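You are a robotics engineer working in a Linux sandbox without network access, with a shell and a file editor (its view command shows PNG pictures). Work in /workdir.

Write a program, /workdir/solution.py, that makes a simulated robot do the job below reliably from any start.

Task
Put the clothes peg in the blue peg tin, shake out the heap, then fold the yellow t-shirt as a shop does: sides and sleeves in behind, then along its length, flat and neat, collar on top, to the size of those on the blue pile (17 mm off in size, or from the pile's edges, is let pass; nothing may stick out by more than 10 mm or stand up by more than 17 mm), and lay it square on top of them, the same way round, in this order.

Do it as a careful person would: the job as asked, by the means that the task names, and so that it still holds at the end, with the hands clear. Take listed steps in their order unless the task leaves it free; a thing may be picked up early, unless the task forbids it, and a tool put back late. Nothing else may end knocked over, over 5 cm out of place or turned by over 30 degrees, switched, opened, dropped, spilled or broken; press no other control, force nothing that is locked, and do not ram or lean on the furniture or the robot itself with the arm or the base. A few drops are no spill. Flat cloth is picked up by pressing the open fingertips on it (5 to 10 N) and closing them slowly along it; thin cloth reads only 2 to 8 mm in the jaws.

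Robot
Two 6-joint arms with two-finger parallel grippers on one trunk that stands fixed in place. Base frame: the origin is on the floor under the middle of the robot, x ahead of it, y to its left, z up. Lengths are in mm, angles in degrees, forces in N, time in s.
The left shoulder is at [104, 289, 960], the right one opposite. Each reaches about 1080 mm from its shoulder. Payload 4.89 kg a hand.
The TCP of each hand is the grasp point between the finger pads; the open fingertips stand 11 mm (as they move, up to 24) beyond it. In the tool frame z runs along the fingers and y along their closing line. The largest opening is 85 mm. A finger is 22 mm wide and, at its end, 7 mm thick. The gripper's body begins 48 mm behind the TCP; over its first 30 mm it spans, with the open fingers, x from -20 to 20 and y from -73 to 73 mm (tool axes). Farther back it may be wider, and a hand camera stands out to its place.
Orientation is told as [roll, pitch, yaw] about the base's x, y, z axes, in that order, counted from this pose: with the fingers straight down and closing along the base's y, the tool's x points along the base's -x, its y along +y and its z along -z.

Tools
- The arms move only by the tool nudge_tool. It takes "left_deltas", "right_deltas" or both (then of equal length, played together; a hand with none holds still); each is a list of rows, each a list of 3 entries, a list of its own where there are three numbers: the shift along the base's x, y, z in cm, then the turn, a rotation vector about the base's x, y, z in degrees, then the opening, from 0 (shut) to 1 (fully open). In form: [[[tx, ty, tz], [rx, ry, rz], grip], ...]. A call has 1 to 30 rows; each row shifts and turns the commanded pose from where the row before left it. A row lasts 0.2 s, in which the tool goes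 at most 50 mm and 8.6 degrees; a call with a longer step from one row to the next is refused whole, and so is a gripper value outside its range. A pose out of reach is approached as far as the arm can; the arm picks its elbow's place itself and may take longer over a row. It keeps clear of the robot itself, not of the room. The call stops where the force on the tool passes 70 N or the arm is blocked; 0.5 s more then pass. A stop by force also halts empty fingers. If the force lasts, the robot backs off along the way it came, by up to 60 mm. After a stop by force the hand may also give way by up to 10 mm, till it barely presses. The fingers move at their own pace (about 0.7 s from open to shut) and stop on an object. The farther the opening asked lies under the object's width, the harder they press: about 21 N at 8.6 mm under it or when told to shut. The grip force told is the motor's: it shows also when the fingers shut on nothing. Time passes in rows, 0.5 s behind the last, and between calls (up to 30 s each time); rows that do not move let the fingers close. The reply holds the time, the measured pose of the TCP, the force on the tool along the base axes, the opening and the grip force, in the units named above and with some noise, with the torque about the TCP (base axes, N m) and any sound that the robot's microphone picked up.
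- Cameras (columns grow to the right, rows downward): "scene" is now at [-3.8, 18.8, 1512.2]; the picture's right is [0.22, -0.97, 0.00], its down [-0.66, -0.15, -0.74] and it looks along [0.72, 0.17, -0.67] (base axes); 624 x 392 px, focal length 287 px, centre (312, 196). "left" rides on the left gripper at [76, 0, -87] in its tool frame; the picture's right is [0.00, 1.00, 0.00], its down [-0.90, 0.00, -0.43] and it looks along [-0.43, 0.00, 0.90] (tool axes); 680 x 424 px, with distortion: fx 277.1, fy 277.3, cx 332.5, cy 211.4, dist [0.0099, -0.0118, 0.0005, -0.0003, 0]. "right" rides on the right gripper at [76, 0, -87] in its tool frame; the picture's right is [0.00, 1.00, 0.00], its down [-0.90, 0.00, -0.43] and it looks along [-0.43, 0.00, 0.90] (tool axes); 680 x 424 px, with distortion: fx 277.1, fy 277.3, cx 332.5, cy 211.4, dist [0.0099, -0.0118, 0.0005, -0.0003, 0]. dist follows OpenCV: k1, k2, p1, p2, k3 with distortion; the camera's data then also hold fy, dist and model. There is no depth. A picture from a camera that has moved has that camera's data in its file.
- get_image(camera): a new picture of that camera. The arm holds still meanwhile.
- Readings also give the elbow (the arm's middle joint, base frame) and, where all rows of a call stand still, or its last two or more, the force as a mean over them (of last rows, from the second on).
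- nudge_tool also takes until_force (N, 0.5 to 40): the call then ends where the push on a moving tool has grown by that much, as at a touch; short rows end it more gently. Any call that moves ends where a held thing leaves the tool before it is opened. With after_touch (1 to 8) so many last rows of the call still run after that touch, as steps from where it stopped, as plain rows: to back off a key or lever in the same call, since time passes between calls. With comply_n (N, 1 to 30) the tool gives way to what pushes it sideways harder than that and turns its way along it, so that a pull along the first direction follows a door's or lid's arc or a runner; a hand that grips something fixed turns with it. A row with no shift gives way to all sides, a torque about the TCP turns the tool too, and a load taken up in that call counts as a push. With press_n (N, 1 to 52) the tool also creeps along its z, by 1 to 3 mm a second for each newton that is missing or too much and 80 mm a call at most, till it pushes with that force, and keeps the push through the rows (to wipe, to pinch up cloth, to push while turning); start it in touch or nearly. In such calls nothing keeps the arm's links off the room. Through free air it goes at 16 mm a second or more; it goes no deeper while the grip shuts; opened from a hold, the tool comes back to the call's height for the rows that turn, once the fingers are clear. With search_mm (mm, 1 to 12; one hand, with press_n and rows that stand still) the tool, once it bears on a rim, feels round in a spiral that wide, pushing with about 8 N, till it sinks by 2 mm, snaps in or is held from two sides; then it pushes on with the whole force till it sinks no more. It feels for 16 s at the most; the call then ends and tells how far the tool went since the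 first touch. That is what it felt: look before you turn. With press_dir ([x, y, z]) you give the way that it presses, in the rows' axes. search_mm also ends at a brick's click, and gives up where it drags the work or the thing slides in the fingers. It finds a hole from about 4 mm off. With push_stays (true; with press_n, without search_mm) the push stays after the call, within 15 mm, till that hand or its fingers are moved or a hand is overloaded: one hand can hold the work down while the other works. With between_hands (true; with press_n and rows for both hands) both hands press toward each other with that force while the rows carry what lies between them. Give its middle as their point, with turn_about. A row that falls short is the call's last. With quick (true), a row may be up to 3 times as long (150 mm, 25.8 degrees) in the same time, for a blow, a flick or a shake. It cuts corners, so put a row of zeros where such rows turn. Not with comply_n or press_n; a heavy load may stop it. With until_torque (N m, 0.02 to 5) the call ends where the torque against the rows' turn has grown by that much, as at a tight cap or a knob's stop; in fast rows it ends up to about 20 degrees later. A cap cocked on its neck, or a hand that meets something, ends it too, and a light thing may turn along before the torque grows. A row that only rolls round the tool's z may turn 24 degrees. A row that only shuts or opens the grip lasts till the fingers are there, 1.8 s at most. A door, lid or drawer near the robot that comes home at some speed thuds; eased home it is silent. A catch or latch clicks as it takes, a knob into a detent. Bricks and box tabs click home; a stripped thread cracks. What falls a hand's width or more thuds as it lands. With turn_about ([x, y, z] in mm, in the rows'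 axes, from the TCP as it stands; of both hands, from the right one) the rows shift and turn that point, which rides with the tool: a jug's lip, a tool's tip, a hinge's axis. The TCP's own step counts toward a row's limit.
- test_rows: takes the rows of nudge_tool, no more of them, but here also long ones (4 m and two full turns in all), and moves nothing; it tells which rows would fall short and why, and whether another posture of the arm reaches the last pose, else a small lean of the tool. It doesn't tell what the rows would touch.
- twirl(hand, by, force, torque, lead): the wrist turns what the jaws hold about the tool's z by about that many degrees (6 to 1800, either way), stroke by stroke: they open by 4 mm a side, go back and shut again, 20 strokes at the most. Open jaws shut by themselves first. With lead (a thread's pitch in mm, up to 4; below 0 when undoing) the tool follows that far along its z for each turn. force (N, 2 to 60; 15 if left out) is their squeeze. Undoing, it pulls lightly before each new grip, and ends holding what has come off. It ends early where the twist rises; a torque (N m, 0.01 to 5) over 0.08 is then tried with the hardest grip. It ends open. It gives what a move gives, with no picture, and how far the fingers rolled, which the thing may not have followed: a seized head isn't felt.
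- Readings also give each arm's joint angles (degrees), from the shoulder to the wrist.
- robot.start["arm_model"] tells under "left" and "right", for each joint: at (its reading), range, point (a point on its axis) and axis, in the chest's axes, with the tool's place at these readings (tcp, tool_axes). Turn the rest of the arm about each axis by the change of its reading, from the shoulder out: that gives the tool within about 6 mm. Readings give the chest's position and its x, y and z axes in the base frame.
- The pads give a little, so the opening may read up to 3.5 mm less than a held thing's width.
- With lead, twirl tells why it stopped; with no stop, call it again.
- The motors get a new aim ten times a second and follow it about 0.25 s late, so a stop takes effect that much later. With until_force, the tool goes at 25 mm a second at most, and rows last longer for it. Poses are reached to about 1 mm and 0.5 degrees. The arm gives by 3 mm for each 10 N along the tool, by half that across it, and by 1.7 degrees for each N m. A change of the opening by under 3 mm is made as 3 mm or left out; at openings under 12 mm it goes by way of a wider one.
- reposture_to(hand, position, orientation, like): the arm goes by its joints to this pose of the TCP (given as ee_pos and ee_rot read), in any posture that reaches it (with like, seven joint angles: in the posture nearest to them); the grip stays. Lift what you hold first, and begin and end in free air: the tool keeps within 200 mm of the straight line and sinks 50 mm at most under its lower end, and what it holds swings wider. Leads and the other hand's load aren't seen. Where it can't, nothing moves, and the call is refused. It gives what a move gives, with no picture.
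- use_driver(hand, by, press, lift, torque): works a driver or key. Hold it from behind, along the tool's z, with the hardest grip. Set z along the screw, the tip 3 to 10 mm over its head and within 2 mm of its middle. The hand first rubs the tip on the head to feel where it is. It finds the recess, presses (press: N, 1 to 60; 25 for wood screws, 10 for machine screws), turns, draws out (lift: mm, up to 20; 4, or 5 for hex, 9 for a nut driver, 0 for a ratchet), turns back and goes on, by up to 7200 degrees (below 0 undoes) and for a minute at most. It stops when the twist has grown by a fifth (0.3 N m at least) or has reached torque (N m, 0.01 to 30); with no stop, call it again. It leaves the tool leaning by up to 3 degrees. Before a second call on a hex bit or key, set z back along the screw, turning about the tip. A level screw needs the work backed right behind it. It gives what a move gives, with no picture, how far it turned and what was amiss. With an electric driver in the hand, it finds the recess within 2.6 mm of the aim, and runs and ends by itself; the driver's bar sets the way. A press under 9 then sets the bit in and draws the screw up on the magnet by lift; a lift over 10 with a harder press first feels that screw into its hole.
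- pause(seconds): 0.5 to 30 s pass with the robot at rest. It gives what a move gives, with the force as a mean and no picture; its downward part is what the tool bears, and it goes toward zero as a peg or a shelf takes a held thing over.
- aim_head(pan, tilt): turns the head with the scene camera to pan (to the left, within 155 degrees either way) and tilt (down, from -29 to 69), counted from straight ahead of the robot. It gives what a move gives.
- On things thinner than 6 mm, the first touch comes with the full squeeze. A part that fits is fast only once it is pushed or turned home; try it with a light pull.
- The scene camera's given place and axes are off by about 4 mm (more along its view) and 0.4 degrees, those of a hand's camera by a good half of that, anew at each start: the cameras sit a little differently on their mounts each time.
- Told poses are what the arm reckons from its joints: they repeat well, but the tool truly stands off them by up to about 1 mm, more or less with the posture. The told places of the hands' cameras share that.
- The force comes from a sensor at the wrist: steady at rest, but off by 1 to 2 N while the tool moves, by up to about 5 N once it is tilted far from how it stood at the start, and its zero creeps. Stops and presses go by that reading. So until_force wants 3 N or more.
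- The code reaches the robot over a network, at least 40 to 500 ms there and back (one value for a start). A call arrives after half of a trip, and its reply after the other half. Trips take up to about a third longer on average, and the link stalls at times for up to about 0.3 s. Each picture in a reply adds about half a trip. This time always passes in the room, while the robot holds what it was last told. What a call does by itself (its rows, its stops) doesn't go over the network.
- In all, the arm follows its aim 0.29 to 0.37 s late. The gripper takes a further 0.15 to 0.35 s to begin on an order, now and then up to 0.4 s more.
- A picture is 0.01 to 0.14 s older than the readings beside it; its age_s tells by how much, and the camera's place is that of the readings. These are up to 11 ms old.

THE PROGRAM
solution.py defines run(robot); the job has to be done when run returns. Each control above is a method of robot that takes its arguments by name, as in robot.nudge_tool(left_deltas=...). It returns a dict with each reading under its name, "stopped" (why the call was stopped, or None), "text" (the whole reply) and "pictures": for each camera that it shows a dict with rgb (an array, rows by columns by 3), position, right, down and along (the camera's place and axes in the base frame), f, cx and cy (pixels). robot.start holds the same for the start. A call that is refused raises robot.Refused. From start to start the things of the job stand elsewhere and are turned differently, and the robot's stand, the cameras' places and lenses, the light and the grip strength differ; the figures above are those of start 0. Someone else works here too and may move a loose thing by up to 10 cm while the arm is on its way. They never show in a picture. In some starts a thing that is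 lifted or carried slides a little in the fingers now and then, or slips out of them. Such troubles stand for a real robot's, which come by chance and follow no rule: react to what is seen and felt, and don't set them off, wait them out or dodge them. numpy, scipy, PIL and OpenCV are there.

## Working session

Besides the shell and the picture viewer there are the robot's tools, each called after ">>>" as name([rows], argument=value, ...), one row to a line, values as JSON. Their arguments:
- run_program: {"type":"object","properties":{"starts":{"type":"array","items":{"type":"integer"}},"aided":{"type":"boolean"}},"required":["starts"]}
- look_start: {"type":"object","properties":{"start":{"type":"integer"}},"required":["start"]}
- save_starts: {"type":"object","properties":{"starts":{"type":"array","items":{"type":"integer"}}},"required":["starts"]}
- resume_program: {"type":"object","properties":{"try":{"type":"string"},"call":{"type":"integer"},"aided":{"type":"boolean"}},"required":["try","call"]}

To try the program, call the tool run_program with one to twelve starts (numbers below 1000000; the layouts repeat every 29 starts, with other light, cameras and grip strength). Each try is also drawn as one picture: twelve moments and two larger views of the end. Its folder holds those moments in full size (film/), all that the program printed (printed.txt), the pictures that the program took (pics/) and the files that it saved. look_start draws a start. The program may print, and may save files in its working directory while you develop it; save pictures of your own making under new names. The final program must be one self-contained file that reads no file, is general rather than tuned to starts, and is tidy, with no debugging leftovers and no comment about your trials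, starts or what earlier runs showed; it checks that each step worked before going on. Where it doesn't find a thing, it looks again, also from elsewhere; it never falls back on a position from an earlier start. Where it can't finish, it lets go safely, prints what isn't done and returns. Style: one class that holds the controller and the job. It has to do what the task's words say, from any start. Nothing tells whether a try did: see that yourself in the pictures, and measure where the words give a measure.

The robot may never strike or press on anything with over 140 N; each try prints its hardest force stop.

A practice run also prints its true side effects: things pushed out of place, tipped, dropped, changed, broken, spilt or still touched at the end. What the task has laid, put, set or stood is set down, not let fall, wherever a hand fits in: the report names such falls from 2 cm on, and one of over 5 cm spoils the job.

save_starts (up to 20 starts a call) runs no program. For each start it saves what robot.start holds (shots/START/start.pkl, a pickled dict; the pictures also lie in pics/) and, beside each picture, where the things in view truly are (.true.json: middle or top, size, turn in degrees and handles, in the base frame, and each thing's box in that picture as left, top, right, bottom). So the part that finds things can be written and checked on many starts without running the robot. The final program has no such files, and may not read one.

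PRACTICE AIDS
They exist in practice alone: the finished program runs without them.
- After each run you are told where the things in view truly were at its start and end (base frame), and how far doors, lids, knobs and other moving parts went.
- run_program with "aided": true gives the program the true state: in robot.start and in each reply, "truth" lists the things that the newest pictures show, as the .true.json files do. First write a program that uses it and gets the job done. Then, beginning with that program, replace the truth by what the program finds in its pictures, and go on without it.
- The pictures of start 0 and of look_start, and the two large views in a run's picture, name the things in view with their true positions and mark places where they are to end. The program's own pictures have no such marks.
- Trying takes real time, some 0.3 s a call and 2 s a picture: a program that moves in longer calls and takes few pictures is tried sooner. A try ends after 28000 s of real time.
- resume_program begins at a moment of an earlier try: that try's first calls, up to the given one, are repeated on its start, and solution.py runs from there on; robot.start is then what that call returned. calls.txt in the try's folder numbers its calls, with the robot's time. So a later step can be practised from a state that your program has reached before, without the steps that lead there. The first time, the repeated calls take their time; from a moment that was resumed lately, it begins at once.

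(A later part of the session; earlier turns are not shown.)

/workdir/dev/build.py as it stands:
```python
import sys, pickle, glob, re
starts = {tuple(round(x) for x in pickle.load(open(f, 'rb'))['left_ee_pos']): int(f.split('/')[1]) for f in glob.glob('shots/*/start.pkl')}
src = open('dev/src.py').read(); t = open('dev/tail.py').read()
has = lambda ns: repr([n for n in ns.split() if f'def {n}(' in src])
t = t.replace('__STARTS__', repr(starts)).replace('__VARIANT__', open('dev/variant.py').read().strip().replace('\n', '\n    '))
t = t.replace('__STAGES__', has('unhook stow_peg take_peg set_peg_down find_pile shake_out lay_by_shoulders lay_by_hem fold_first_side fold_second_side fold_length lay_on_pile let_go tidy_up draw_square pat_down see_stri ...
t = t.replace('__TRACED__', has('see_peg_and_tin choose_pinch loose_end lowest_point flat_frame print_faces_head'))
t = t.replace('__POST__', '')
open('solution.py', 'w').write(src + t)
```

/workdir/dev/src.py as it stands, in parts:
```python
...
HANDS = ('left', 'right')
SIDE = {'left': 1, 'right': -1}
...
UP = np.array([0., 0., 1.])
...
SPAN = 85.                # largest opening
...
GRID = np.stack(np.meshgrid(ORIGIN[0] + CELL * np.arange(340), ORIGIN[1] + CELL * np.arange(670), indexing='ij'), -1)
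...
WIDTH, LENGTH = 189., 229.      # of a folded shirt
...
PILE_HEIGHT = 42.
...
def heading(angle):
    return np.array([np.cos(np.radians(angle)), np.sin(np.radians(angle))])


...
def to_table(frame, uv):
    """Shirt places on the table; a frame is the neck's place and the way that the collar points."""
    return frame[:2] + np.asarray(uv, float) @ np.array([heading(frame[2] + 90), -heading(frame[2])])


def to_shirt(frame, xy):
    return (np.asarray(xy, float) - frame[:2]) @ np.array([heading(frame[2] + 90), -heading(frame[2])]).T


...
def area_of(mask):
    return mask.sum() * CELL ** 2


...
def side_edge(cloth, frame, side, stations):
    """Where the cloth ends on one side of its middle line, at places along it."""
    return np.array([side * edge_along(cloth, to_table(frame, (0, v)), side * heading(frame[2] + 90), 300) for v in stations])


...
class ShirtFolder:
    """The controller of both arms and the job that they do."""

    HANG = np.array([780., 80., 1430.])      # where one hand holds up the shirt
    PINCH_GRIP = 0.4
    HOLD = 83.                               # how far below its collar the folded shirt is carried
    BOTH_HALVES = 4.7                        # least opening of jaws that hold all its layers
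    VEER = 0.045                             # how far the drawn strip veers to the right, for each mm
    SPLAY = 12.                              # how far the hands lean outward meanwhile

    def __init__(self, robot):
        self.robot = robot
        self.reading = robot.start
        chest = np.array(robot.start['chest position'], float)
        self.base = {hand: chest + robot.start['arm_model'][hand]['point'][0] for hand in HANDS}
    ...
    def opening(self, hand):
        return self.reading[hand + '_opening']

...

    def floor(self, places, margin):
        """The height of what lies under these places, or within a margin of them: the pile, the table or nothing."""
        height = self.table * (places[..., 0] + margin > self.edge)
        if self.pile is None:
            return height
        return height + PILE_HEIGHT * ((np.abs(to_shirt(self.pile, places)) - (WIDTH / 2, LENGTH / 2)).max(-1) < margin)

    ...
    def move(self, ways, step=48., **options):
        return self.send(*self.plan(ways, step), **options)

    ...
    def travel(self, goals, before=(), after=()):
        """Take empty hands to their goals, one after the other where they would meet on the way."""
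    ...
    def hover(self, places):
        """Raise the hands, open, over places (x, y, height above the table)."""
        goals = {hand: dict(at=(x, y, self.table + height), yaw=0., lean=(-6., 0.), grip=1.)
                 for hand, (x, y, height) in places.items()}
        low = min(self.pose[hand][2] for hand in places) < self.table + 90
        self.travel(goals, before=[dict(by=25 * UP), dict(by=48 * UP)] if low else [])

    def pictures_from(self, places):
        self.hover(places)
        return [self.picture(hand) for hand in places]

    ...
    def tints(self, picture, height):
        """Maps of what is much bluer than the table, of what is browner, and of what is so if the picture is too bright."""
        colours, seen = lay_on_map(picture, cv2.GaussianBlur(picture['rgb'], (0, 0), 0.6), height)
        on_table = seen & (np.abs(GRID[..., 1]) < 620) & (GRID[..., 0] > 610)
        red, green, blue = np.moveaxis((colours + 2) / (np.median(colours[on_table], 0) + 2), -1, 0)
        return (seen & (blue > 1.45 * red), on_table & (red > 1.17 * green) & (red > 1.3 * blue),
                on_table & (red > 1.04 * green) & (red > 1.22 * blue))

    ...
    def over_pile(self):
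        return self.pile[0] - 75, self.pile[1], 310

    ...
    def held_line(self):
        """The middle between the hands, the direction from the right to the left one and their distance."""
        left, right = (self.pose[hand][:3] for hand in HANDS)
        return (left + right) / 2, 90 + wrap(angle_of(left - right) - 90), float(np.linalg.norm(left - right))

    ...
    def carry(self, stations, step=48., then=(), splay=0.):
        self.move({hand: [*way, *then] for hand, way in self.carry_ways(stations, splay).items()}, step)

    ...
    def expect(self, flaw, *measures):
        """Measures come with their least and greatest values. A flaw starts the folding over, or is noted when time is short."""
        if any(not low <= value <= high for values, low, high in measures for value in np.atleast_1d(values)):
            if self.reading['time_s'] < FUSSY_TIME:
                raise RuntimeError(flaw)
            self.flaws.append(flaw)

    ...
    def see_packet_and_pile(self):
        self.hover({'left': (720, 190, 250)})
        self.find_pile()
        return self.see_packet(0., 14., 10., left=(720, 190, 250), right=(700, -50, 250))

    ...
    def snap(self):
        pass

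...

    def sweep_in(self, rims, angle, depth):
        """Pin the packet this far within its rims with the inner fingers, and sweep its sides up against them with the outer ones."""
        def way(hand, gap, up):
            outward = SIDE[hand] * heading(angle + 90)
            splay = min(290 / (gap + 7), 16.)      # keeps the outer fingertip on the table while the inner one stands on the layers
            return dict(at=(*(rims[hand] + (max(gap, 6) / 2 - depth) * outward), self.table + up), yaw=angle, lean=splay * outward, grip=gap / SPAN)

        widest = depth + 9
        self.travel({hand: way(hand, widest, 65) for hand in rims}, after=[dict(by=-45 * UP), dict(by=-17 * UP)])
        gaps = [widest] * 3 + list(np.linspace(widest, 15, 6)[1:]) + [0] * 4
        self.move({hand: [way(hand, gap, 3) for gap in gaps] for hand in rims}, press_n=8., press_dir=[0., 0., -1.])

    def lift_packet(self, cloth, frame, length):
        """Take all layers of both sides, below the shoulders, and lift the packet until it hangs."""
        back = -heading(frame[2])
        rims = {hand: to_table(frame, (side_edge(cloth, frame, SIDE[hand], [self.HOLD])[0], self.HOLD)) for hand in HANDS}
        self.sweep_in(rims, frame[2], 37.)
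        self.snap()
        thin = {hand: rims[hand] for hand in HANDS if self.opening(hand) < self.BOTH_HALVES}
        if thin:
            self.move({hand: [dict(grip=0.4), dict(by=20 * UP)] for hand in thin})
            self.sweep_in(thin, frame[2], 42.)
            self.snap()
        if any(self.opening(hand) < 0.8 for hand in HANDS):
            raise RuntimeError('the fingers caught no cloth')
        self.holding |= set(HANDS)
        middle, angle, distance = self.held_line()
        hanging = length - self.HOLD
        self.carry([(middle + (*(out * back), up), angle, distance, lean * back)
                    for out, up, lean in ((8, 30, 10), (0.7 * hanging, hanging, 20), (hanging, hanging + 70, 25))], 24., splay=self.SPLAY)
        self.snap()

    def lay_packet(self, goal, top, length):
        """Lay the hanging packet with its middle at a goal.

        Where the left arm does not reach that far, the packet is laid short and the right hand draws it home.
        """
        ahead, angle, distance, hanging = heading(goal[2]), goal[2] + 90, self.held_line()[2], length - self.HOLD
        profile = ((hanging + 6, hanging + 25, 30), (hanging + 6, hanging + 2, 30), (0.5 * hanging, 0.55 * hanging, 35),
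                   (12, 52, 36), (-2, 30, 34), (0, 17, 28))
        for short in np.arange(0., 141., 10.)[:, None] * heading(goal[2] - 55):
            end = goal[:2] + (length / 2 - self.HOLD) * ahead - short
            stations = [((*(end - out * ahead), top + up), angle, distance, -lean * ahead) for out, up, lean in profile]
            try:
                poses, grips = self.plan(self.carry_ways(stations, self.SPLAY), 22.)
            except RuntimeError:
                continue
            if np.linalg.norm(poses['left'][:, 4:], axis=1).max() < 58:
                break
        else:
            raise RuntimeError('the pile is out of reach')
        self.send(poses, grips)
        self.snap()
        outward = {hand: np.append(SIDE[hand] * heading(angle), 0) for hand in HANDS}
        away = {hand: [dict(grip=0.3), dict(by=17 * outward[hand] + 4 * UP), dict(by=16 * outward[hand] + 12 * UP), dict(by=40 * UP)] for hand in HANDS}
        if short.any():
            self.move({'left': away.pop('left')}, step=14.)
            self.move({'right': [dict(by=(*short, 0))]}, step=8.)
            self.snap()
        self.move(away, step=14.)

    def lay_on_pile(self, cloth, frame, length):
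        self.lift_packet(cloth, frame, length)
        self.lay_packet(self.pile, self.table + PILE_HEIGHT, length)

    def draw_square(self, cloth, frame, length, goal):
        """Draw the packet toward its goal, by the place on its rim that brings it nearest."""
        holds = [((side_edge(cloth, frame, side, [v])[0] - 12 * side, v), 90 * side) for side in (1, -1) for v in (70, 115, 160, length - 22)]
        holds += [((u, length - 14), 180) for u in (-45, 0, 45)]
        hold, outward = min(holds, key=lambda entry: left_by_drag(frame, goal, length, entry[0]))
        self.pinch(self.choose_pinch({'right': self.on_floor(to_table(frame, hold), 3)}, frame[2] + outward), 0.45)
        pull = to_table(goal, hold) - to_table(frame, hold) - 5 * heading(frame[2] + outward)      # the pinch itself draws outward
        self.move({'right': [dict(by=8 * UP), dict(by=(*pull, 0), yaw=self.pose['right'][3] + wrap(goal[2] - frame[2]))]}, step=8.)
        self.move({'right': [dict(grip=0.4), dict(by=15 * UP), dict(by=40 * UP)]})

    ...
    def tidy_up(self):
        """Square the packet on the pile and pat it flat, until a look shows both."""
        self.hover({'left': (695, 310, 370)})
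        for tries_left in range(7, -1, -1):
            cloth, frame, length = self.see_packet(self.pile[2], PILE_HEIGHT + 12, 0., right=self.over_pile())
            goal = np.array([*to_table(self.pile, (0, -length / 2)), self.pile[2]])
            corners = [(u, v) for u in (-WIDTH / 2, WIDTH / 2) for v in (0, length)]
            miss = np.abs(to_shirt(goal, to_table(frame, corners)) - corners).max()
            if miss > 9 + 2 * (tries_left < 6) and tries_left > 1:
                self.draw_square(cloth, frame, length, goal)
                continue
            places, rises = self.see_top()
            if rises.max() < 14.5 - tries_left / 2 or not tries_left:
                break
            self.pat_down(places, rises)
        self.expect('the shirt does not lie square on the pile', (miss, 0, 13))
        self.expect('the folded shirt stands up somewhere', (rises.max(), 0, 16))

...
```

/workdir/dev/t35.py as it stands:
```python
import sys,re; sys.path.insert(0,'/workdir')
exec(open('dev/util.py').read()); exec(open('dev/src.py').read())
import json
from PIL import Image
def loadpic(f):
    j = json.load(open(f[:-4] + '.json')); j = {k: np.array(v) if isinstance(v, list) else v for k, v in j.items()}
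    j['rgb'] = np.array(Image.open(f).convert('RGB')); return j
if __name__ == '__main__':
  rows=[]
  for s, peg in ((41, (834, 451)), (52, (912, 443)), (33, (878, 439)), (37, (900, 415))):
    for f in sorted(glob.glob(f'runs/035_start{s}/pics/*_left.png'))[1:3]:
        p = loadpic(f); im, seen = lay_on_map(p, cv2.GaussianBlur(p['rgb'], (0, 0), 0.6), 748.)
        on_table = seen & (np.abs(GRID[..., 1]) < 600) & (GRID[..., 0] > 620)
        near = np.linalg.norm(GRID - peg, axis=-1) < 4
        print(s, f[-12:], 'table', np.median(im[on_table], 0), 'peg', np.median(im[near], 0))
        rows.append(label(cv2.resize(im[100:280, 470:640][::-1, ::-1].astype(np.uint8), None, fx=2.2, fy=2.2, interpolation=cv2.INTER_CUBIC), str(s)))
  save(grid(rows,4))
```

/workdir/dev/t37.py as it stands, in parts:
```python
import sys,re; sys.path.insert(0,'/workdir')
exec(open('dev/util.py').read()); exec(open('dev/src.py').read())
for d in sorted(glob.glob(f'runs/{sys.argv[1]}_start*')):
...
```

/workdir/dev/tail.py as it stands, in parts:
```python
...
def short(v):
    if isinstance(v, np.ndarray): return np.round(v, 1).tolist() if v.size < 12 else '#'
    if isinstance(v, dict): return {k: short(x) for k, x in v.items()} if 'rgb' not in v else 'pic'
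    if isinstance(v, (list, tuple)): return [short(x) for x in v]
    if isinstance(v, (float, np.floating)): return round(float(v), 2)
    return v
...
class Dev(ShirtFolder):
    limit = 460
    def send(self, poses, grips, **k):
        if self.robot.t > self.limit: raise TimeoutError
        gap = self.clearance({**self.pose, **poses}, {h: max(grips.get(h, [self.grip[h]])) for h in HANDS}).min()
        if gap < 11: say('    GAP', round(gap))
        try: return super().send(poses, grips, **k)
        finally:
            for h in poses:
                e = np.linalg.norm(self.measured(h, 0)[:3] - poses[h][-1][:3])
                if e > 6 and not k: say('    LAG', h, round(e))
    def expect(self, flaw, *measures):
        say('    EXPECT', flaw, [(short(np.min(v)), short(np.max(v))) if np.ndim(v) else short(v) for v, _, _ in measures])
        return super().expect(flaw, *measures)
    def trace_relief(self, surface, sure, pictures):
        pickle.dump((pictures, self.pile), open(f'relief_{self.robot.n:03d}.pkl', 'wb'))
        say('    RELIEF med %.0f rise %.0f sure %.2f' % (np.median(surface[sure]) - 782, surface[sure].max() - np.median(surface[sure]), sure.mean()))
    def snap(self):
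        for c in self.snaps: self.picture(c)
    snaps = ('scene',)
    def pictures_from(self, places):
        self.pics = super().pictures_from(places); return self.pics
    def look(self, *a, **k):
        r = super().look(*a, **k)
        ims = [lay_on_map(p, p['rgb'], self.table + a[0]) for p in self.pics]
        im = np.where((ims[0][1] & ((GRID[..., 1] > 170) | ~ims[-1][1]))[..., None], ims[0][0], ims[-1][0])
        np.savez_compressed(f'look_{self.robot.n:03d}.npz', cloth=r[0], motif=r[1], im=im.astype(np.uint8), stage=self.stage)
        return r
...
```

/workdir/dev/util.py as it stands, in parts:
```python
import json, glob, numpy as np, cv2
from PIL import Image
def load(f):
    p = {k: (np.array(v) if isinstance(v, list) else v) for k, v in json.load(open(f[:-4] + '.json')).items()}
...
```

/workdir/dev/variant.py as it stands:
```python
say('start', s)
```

View /workdir/dev/v.png

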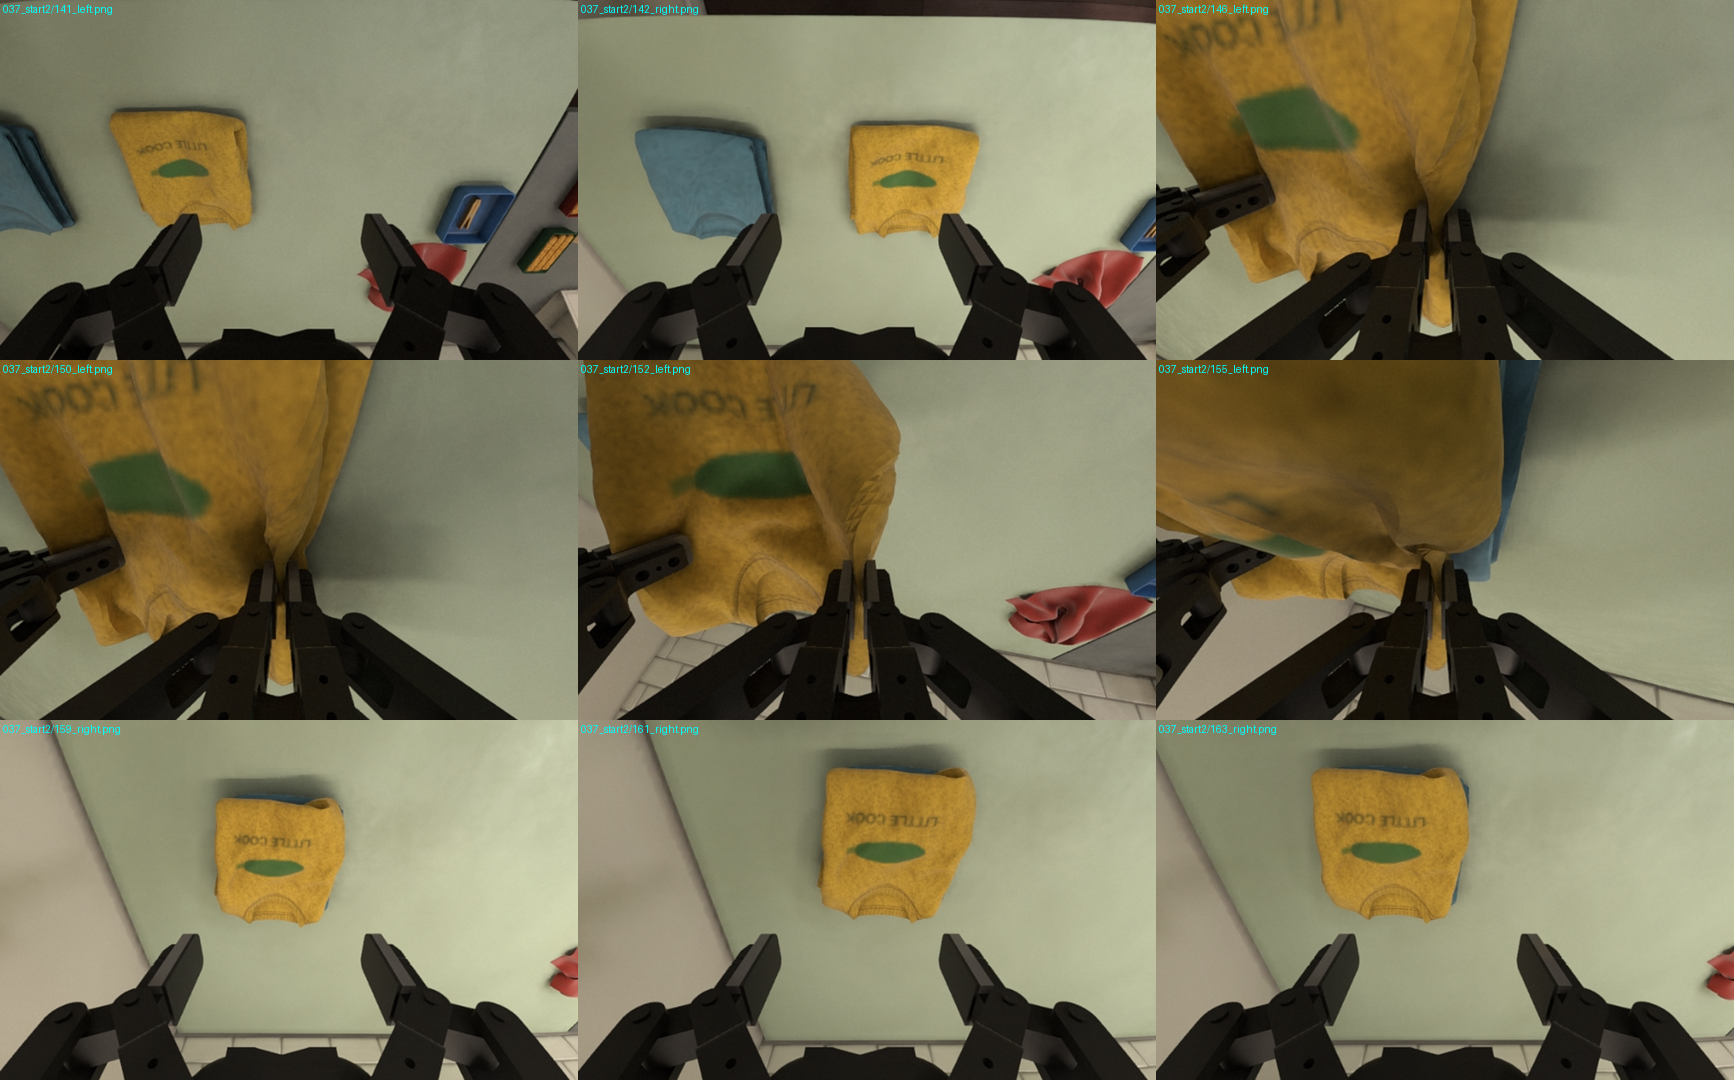

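```bash
cd /workdir && python - <<'E'
s = open('dev/src.py').read()
def rep(a, b):
    global s
    assert s.count(a) == 1, a
    s = s.replace(a, b)
a = s.index('    def sweep_in'); b = s.index('        middle, angle, distance = self.held_line()\n        hanging = length')
s = s[:a] + '''    def sweep_in(self, cloth, frame, depth):
        """Pin the packet this far within its sides with the inner fingers, and sweep the sides up against them with the outer ones."""
        rims = {hand: to_table(frame, (side_edge(cloth, frame, SIDE[hand], [self.HOLD])[0], self.HOLD)) for hand in HANDS}

        def way(hand, gap, up):
            outward = SIDE[hand] * heading(frame[2] + 90)
            splay = min(290 / (gap + 7), 16.)      # keeps the outer fingertip on the table while the inner one stands on the layers
            return dict(at=(*(rims[hand] + (max(gap, 6) / 2 - depth) * outward), self.table + up), yaw=frame[2], lean=splay * outward, grip=gap / SPAN)

        widest = depth + 9
        self.travel({hand: way(hand, widest, 65) for hand in HANDS}, after=[dict(by=-45 * UP), dict(by=-17 * UP)])
        gaps = [widest] * 3 + list(np.linspace(widest, 15, 6)[1:]) + [0] * 4
        self.move({hand: [way(hand, gap, 3) for gap in gaps] for hand in HANDS}, press_n=8., press_dir=[0., 0., -1.])

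    def release_sides(self, hands, angle):
        """Open the fingers and draw them outward, which lays the swept-up sides flat again."""
        outward = np.append(heading(angle + 90), 0)
        self.move({hand: [dict(grip=0.3), dict(by=17 * SIDE[hand] * outward + 4 * UP), dict(by=16 * SIDE[hand] * outward + 12 * UP), dict(by=40 * UP)]
                   for hand in hands}, step=14.)

    def lift_packet(self, length):
        """Lift the packet by its sides until it hangs."""
        if any(self.opening(hand) < 0.8 for hand in HANDS):
            raise RuntimeError('the fingers caught no cloth')
        self.holding |= set(HANDS)
''' + s[b:]
rep('''        hanging = length - self.HOLD
        self.carry([(middle + (*(out * back)''', '''        hanging, back = length - self.HOLD, heading(angle + 90)
        self.carry([(middle + (*(out * back)''')
a = s.index('        outward = {hand: np.append(SIDE[hand] * heading(angle), 0) for hand in HANDS}\n        away'); b = s.index('    def draw_square')
s = s[:a] + '''        if short.any():
            self.release_sides(['left'], goal[2])
            self.move({'right': [dict(by=(*short, 0))]}, step=8.)
            self.snap()
        self.release_sides(['right'] if short.any() else HANDS, goal[2])

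    def lay_on_pile(self, cloth, frame, length):
        """Carry the packet over, after a new and deeper sweep where the jaws tell that its lower half is not in them."""
        self.sweep_in(cloth, frame, 37.)
        for depth in (42., 45.):
            if all(self.opening(hand) > self.BOTH_HALVES for hand in HANDS):
                break
            self.release_sides(HANDS, frame[2])
            cloth, frame, length = self.see_packet_and_pile()
            self.sweep_in(cloth, frame, depth)
        self.lift_packet(length)
        self.lay_packet(self.pile, self.table + PILE_HEIGHT, length)

''' + s[b:]
rep('BOTH_HALVES = 4.7 ', 'BOTH_HALVES = 4.6 ')
open('dev/src.py', 'w').write(s)
E
sed -n '/def lift_packet/,/def draw_square/p' dev/src.py; python dev/mock.py 2>&1 | tail -8 | cut -c1-200; grep -n "opening\|pile" dev/mock.py | head -20 | cut -c1-200
```

```text
    def lift_packet(self, length):
        """Lift the packet by its sides until it hangs."""
        if any(self.opening(hand) < 0.8 for hand in HANDS):
            raise RuntimeError('the fingers caught no cloth')
        self.holding |= set(HANDS)
        middle, angle, distance = self.held_line()
        hanging, back = length - self.HOLD, heading(angle + 90)
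        self.carry([(middle + (*(out * back), up), angle, distance, lean * back)
                    for out, up, lean in ((8, 30, 10), (0.7 * hanging, hanging, 20), (hanging, hanging + 70, 25))], 24., splay=self.SPLAY)
        self.snap()

    def lay_packet(self, goal, top, length):
        """Lay the hanging packet with its middle at a goal.

        Where the left arm does not reach that far, the packet is laid short and the right hand draws it home.
        """
        ahead, angle, distance, hanging = heading(goal[2]), goal[2] + 90, self.held_line()[2], length - self.HOLD
        profile = ((hanging + 6, hanging + 25, 30), (hanging + 6, hanging + 2, 30), (0.5 * hanging, 0.55 * hanging, 35),
                   (12, 52, 36), (-2, 30, 34), (0, 17, 28))
        for short in np.arange(0., 141., 10.)[:, None] * heading(goal[2] - 55):
            end = goal[:2] + (length / 2 - self.HOLD) * ahead - short
            stations = [((*(end - out * ahead), top + up), angle, distance, -lean * ahead) for out, up, lean in profile]
            try:
                poses, grips = self.plan(self.carry_ways(stations, self.SPLAY), 22.)
            except RuntimeError:
                continue
            if np.linalg.norm(poses['left'][:, 4:], axis=1).max() < 58:
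                break
        else:
            raise RuntimeError('the pile is out of reach')
        self.send(poses, grips)
        self.snap()
        if short.any():
            self.release_sides(['left'], goal[2])
            self.move({'right': [dict(by=(*short, 0))]}, step=8.)
            self.snap()
        self.release_sides(['right'] if short.any() else HANDS, goal[2])

    def lay_on_pile(self, cloth, frame, length):
        """Carry the packet over, after a new and deeper sweep where the jaws tell that its lower half is not in them."""
        self.sweep_in(cloth, frame, 37.)
        for depth in (42., 45.):
            if all(self.opening(hand) > self.BOTH_HALVES for hand in HANDS):
                break
            self.release_sides(HANDS, frame[2])
            cloth, frame, length = self.see_packet_and_pile()
            self.sweep_in(cloth, frame, depth)
        self.lift_packet(length)
        self.lay_packet(self.pile, self.table + PILE_HEIGHT, length)

    def draw_square(self, cloth, frame, length, goal):
Done.
0 sim 310 calls 158 cpu 4.6
Done.
1 sim 364 calls 183 cpu 5.4
Done.
2 sim 311 calls 153 cpu 4.7
Done.
3 sim 301 calls 152 cpu 3.9
24:    def __init__(s, start, pile):
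28:        s.peg = (np.array([850., 420]), -30); s.pile = pile; s.inpeg = False
51:            s.r[h + '_opening'] = 85 * s.g[h] or (15 if s.inpeg else 4)
65:        draw(to_table(s.pile, np.array([(-94, -105), (-50, -114), (0, -98), (50, -114), (94, -105), (94, 114), (-94, 114)])), 778, (75, 125, 150))
84:def trial(start, pile, mirror, kind):
85:    f = Fake(start, np.array(pile, float))
98:            f.frame = np.array([870., max(115, pile[1] + 395) + 125 * mirror, 37.3 * mirror])
115:        def lay_on_pile(s, *a):
116:            super().lay_on_pile(*a); f.z = 794; f.frame = np.array([*to_table(f.pile, (12 * mirror, -112)), f.pile[2] + 3 * kind])
119:            if s.stage == 'draw_square': f.frame = np.array([*to_table(s.pile, (0, -112)), f.pile[2]])
124:    say('######', start, pile, mirror, kind)
```

```bash
cd /workdir && cat > dev/t38.py <<'E'
exec(open('dev/t35.py').read().split("if __name__")[0])
d0 = ShirtFolder.__new__(ShirtFolder); d0.table = 740.
for d in sorted(glob.glob('runs/03[25]_start*')):
    m = re.search(r'\npile (\[.*?\])', open(d + '/log.txt').read()); pile = np.array(eval(m[1]))
    beyond = (np.abs(to_shirt(pile, GRID)) - (WIDTH / 2, LENGTH / 2)).max(-1); out = []
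    for f in sorted(glob.glob(d + '/pics/*_right.png')):
        j = json.load(open(f[:-4] + '.json'))
        if np.linalg.norm(np.array(j['position']) - (pile[0] - 163, pile[1], 1152)) < 25:
            blue = d0.tints(loadpic(f), 782.)[0]
            out.append('%d/%d' % (area_of(blue & (beyond > 20) & (beyond < 120)), area_of(blue)))
    print(d[5:], *out)
E
python dev/t38.py
```

```text
032_start1 0/34388 0/436 0/456 0/34480
032_start10 0/34956 0/484 0/444
032_start15 0/33900 0/1212 0/1216
032_start17 0/34236 0/96 0/0 0/0 0/0
032_start18 0/34452 0/272 0/16 0/8
032_start19 0/34500 0/6240 0/6236 0/34464 0/0 0/0 0/0 0/0
032_start20
032_start22 0/33592 0/40 0/0 0/0 0/0 0/0
032_start23
032_start25 0/34504 0/0 0/0 0/0 0/0
032_start27 0/34568 0/34520 0/524 0/520
032_start3 0/34516 0/680 0/676 0/34436 0/364 0/180 0/4 0/0
035_start29
035_start30 0/34420 0/0 0/0
035_start33 0/33860 0/344 0/104 0/112
035_start34 0/33720 0/48 0/32
035_start35 0/34832 0/576 0/352 0/40 0/16 0/60
035_start36 0/33656
035_start37 0/34276 0/2248 0/2240
035_start38 0/33612
035_start40 0/34364
035_start41 0/33404 0/0 0/0
035_start44
035_start52 0/33928
```

```bash
cd /workdir && python - <<'E'
s = open('dev/src.py').read()
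def rep(a, b):
    global s
    assert s.count(a) == 1, a
    s = s.replace(a, b)
rep('''    def floor(self, places, margin):
''', '''    def beyond_pile(self, places):
        return (np.abs(to_shirt(self.pile, places)) - (WIDTH / 2, LENGTH / 2)).max(-1)

    def floor(self, places, margin):
''')
rep('''((np.abs(to_shirt(self.pile, places)) - (WIDTH / 2, LENGTH / 2)).max(-1) < margin)''', '(self.beyond_pile(places) < margin)')
rep('''        self.hover({'left': (695, 310, 370)})
        for tries_left''', '''        self.hover({'left': (695, 310, 370)})
        blue = self.tints(self.pictures_from({'right': self.over_pile()})[0], self.table + PILE_HEIGHT)[0]
        self.expect('the pile has moved', (area_of(blue & (np.abs(self.beyond_pile(GRID) - 70) < 50)), 0, 600))
        for tries_left''')
open('dev/src.py', 'w').write(s)
E
python dev/mock.py 2>&1 | tail -8 | cut -c1-200; grep -c GAP /tmp/m/log.txt; sed -i 's/limit = 460/limit = 480/; s/snaps = (.scene.,)/snaps = ()/' dev/tail.py; sed -i "s/lay_on_pile let_go/lay_on_pile sweep_in let_go/" dev/build.py; python dev/build.py; cp dev/src.py dev/src_v9.py
```

```text
Done.
0 sim 310 calls 158 cpu 3.9
Done.
1 sim 364 calls 183 cpu 4.3
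Done.
2 sim 311 calls 153 cpu 3.9
Done.
3 sim 301 calls 152 cpu 3.6
1
```

```bash
cd /workdir && grep -B4 -A2 GAP /tmp/m/log.txt | cut -c1-200; grep -n "short\|Fake(\|trial(" dev/mock.py | head | cut -c1-200; tail -12 dev/mock.py | cut -c1-220
```

```text
n=121 t=234.5 real=3 rows=[9, 9] [] stop=None L [777.5, 220.0, 1095.9] F[0.0, 0.0, 0.0] o=85.0 R [677.4, -0.0, 1096.0] F[0.0, 0.0, 0.0] o=85.0 
    EXPECT a side is not folded straight [0.0, (2.5, 7.0), (3.5, 6.0)]
    -> ['#', [533.2, 35.2, 180.1]]
== fold_length ['#', [533.2, 35.2, 180.1]] {} t=234
    GAP 11
n=124 t=240.0 real=3 rows=[19, 19] [] stop=None L [504.3, 115.1, 734.4] F[0.0, 0.0, 0.0] o=85.0 R [504.6, -42.7, 735.7] F[0.0, 0.0, 0.0] o=85.0 
n=125 t=243.1 real=3 rows=[11, 11] [] stop=None L [583.3, 111.2, 795.5] F[0.0, 0.0, 0.0] o=85.0 R [583.3, -43.3, 795.6] F[0.0, 0.0, 0.0] o=85.0 
84:def trial(start, pile, mirror, kind):
85:    f = Fake(start, np.array(pile, float))
131:    for a in [(0, (826, -380, -22), 1, 0), (1, (737, -239, 2), -1, 1), (2, (860, -340, 22), -1, 2), (3, (824, -218, -15), 1, 1)]: trial(*a)
            s.swapped = s.pose['left'][0] < s.pose['right'][0] - 200
            if s.swapped: f.hangprint = not f.hangprint
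            return super().hang(*a)
    say('######', start, pile, mirror, kind)
    d = M(Spy(f)); d.stage = ''; t = time.process_time()
    try: d.run()
    except Exception as e: say(traceback.format_exc()); print('FAILED', d.stage, repr(e))
    print(start, 'sim', round(f.t), 'calls', d.robot.n, 'cpu', round(time.process_time() - t, 1))
if __name__ == '__main__':
    open('log.txt', 'w')
    for a in [(0, (826, -380, -22), 1, 0), (1, (737, -239, 2), -1, 1), (2, (860, -340, 22), -1, 2), (3, (824, -218, -15), 1, 1)]: trial(*a)
    pickle.dump(SEGS, open('/tmp/m/segs.pkl', 'wb'))
```

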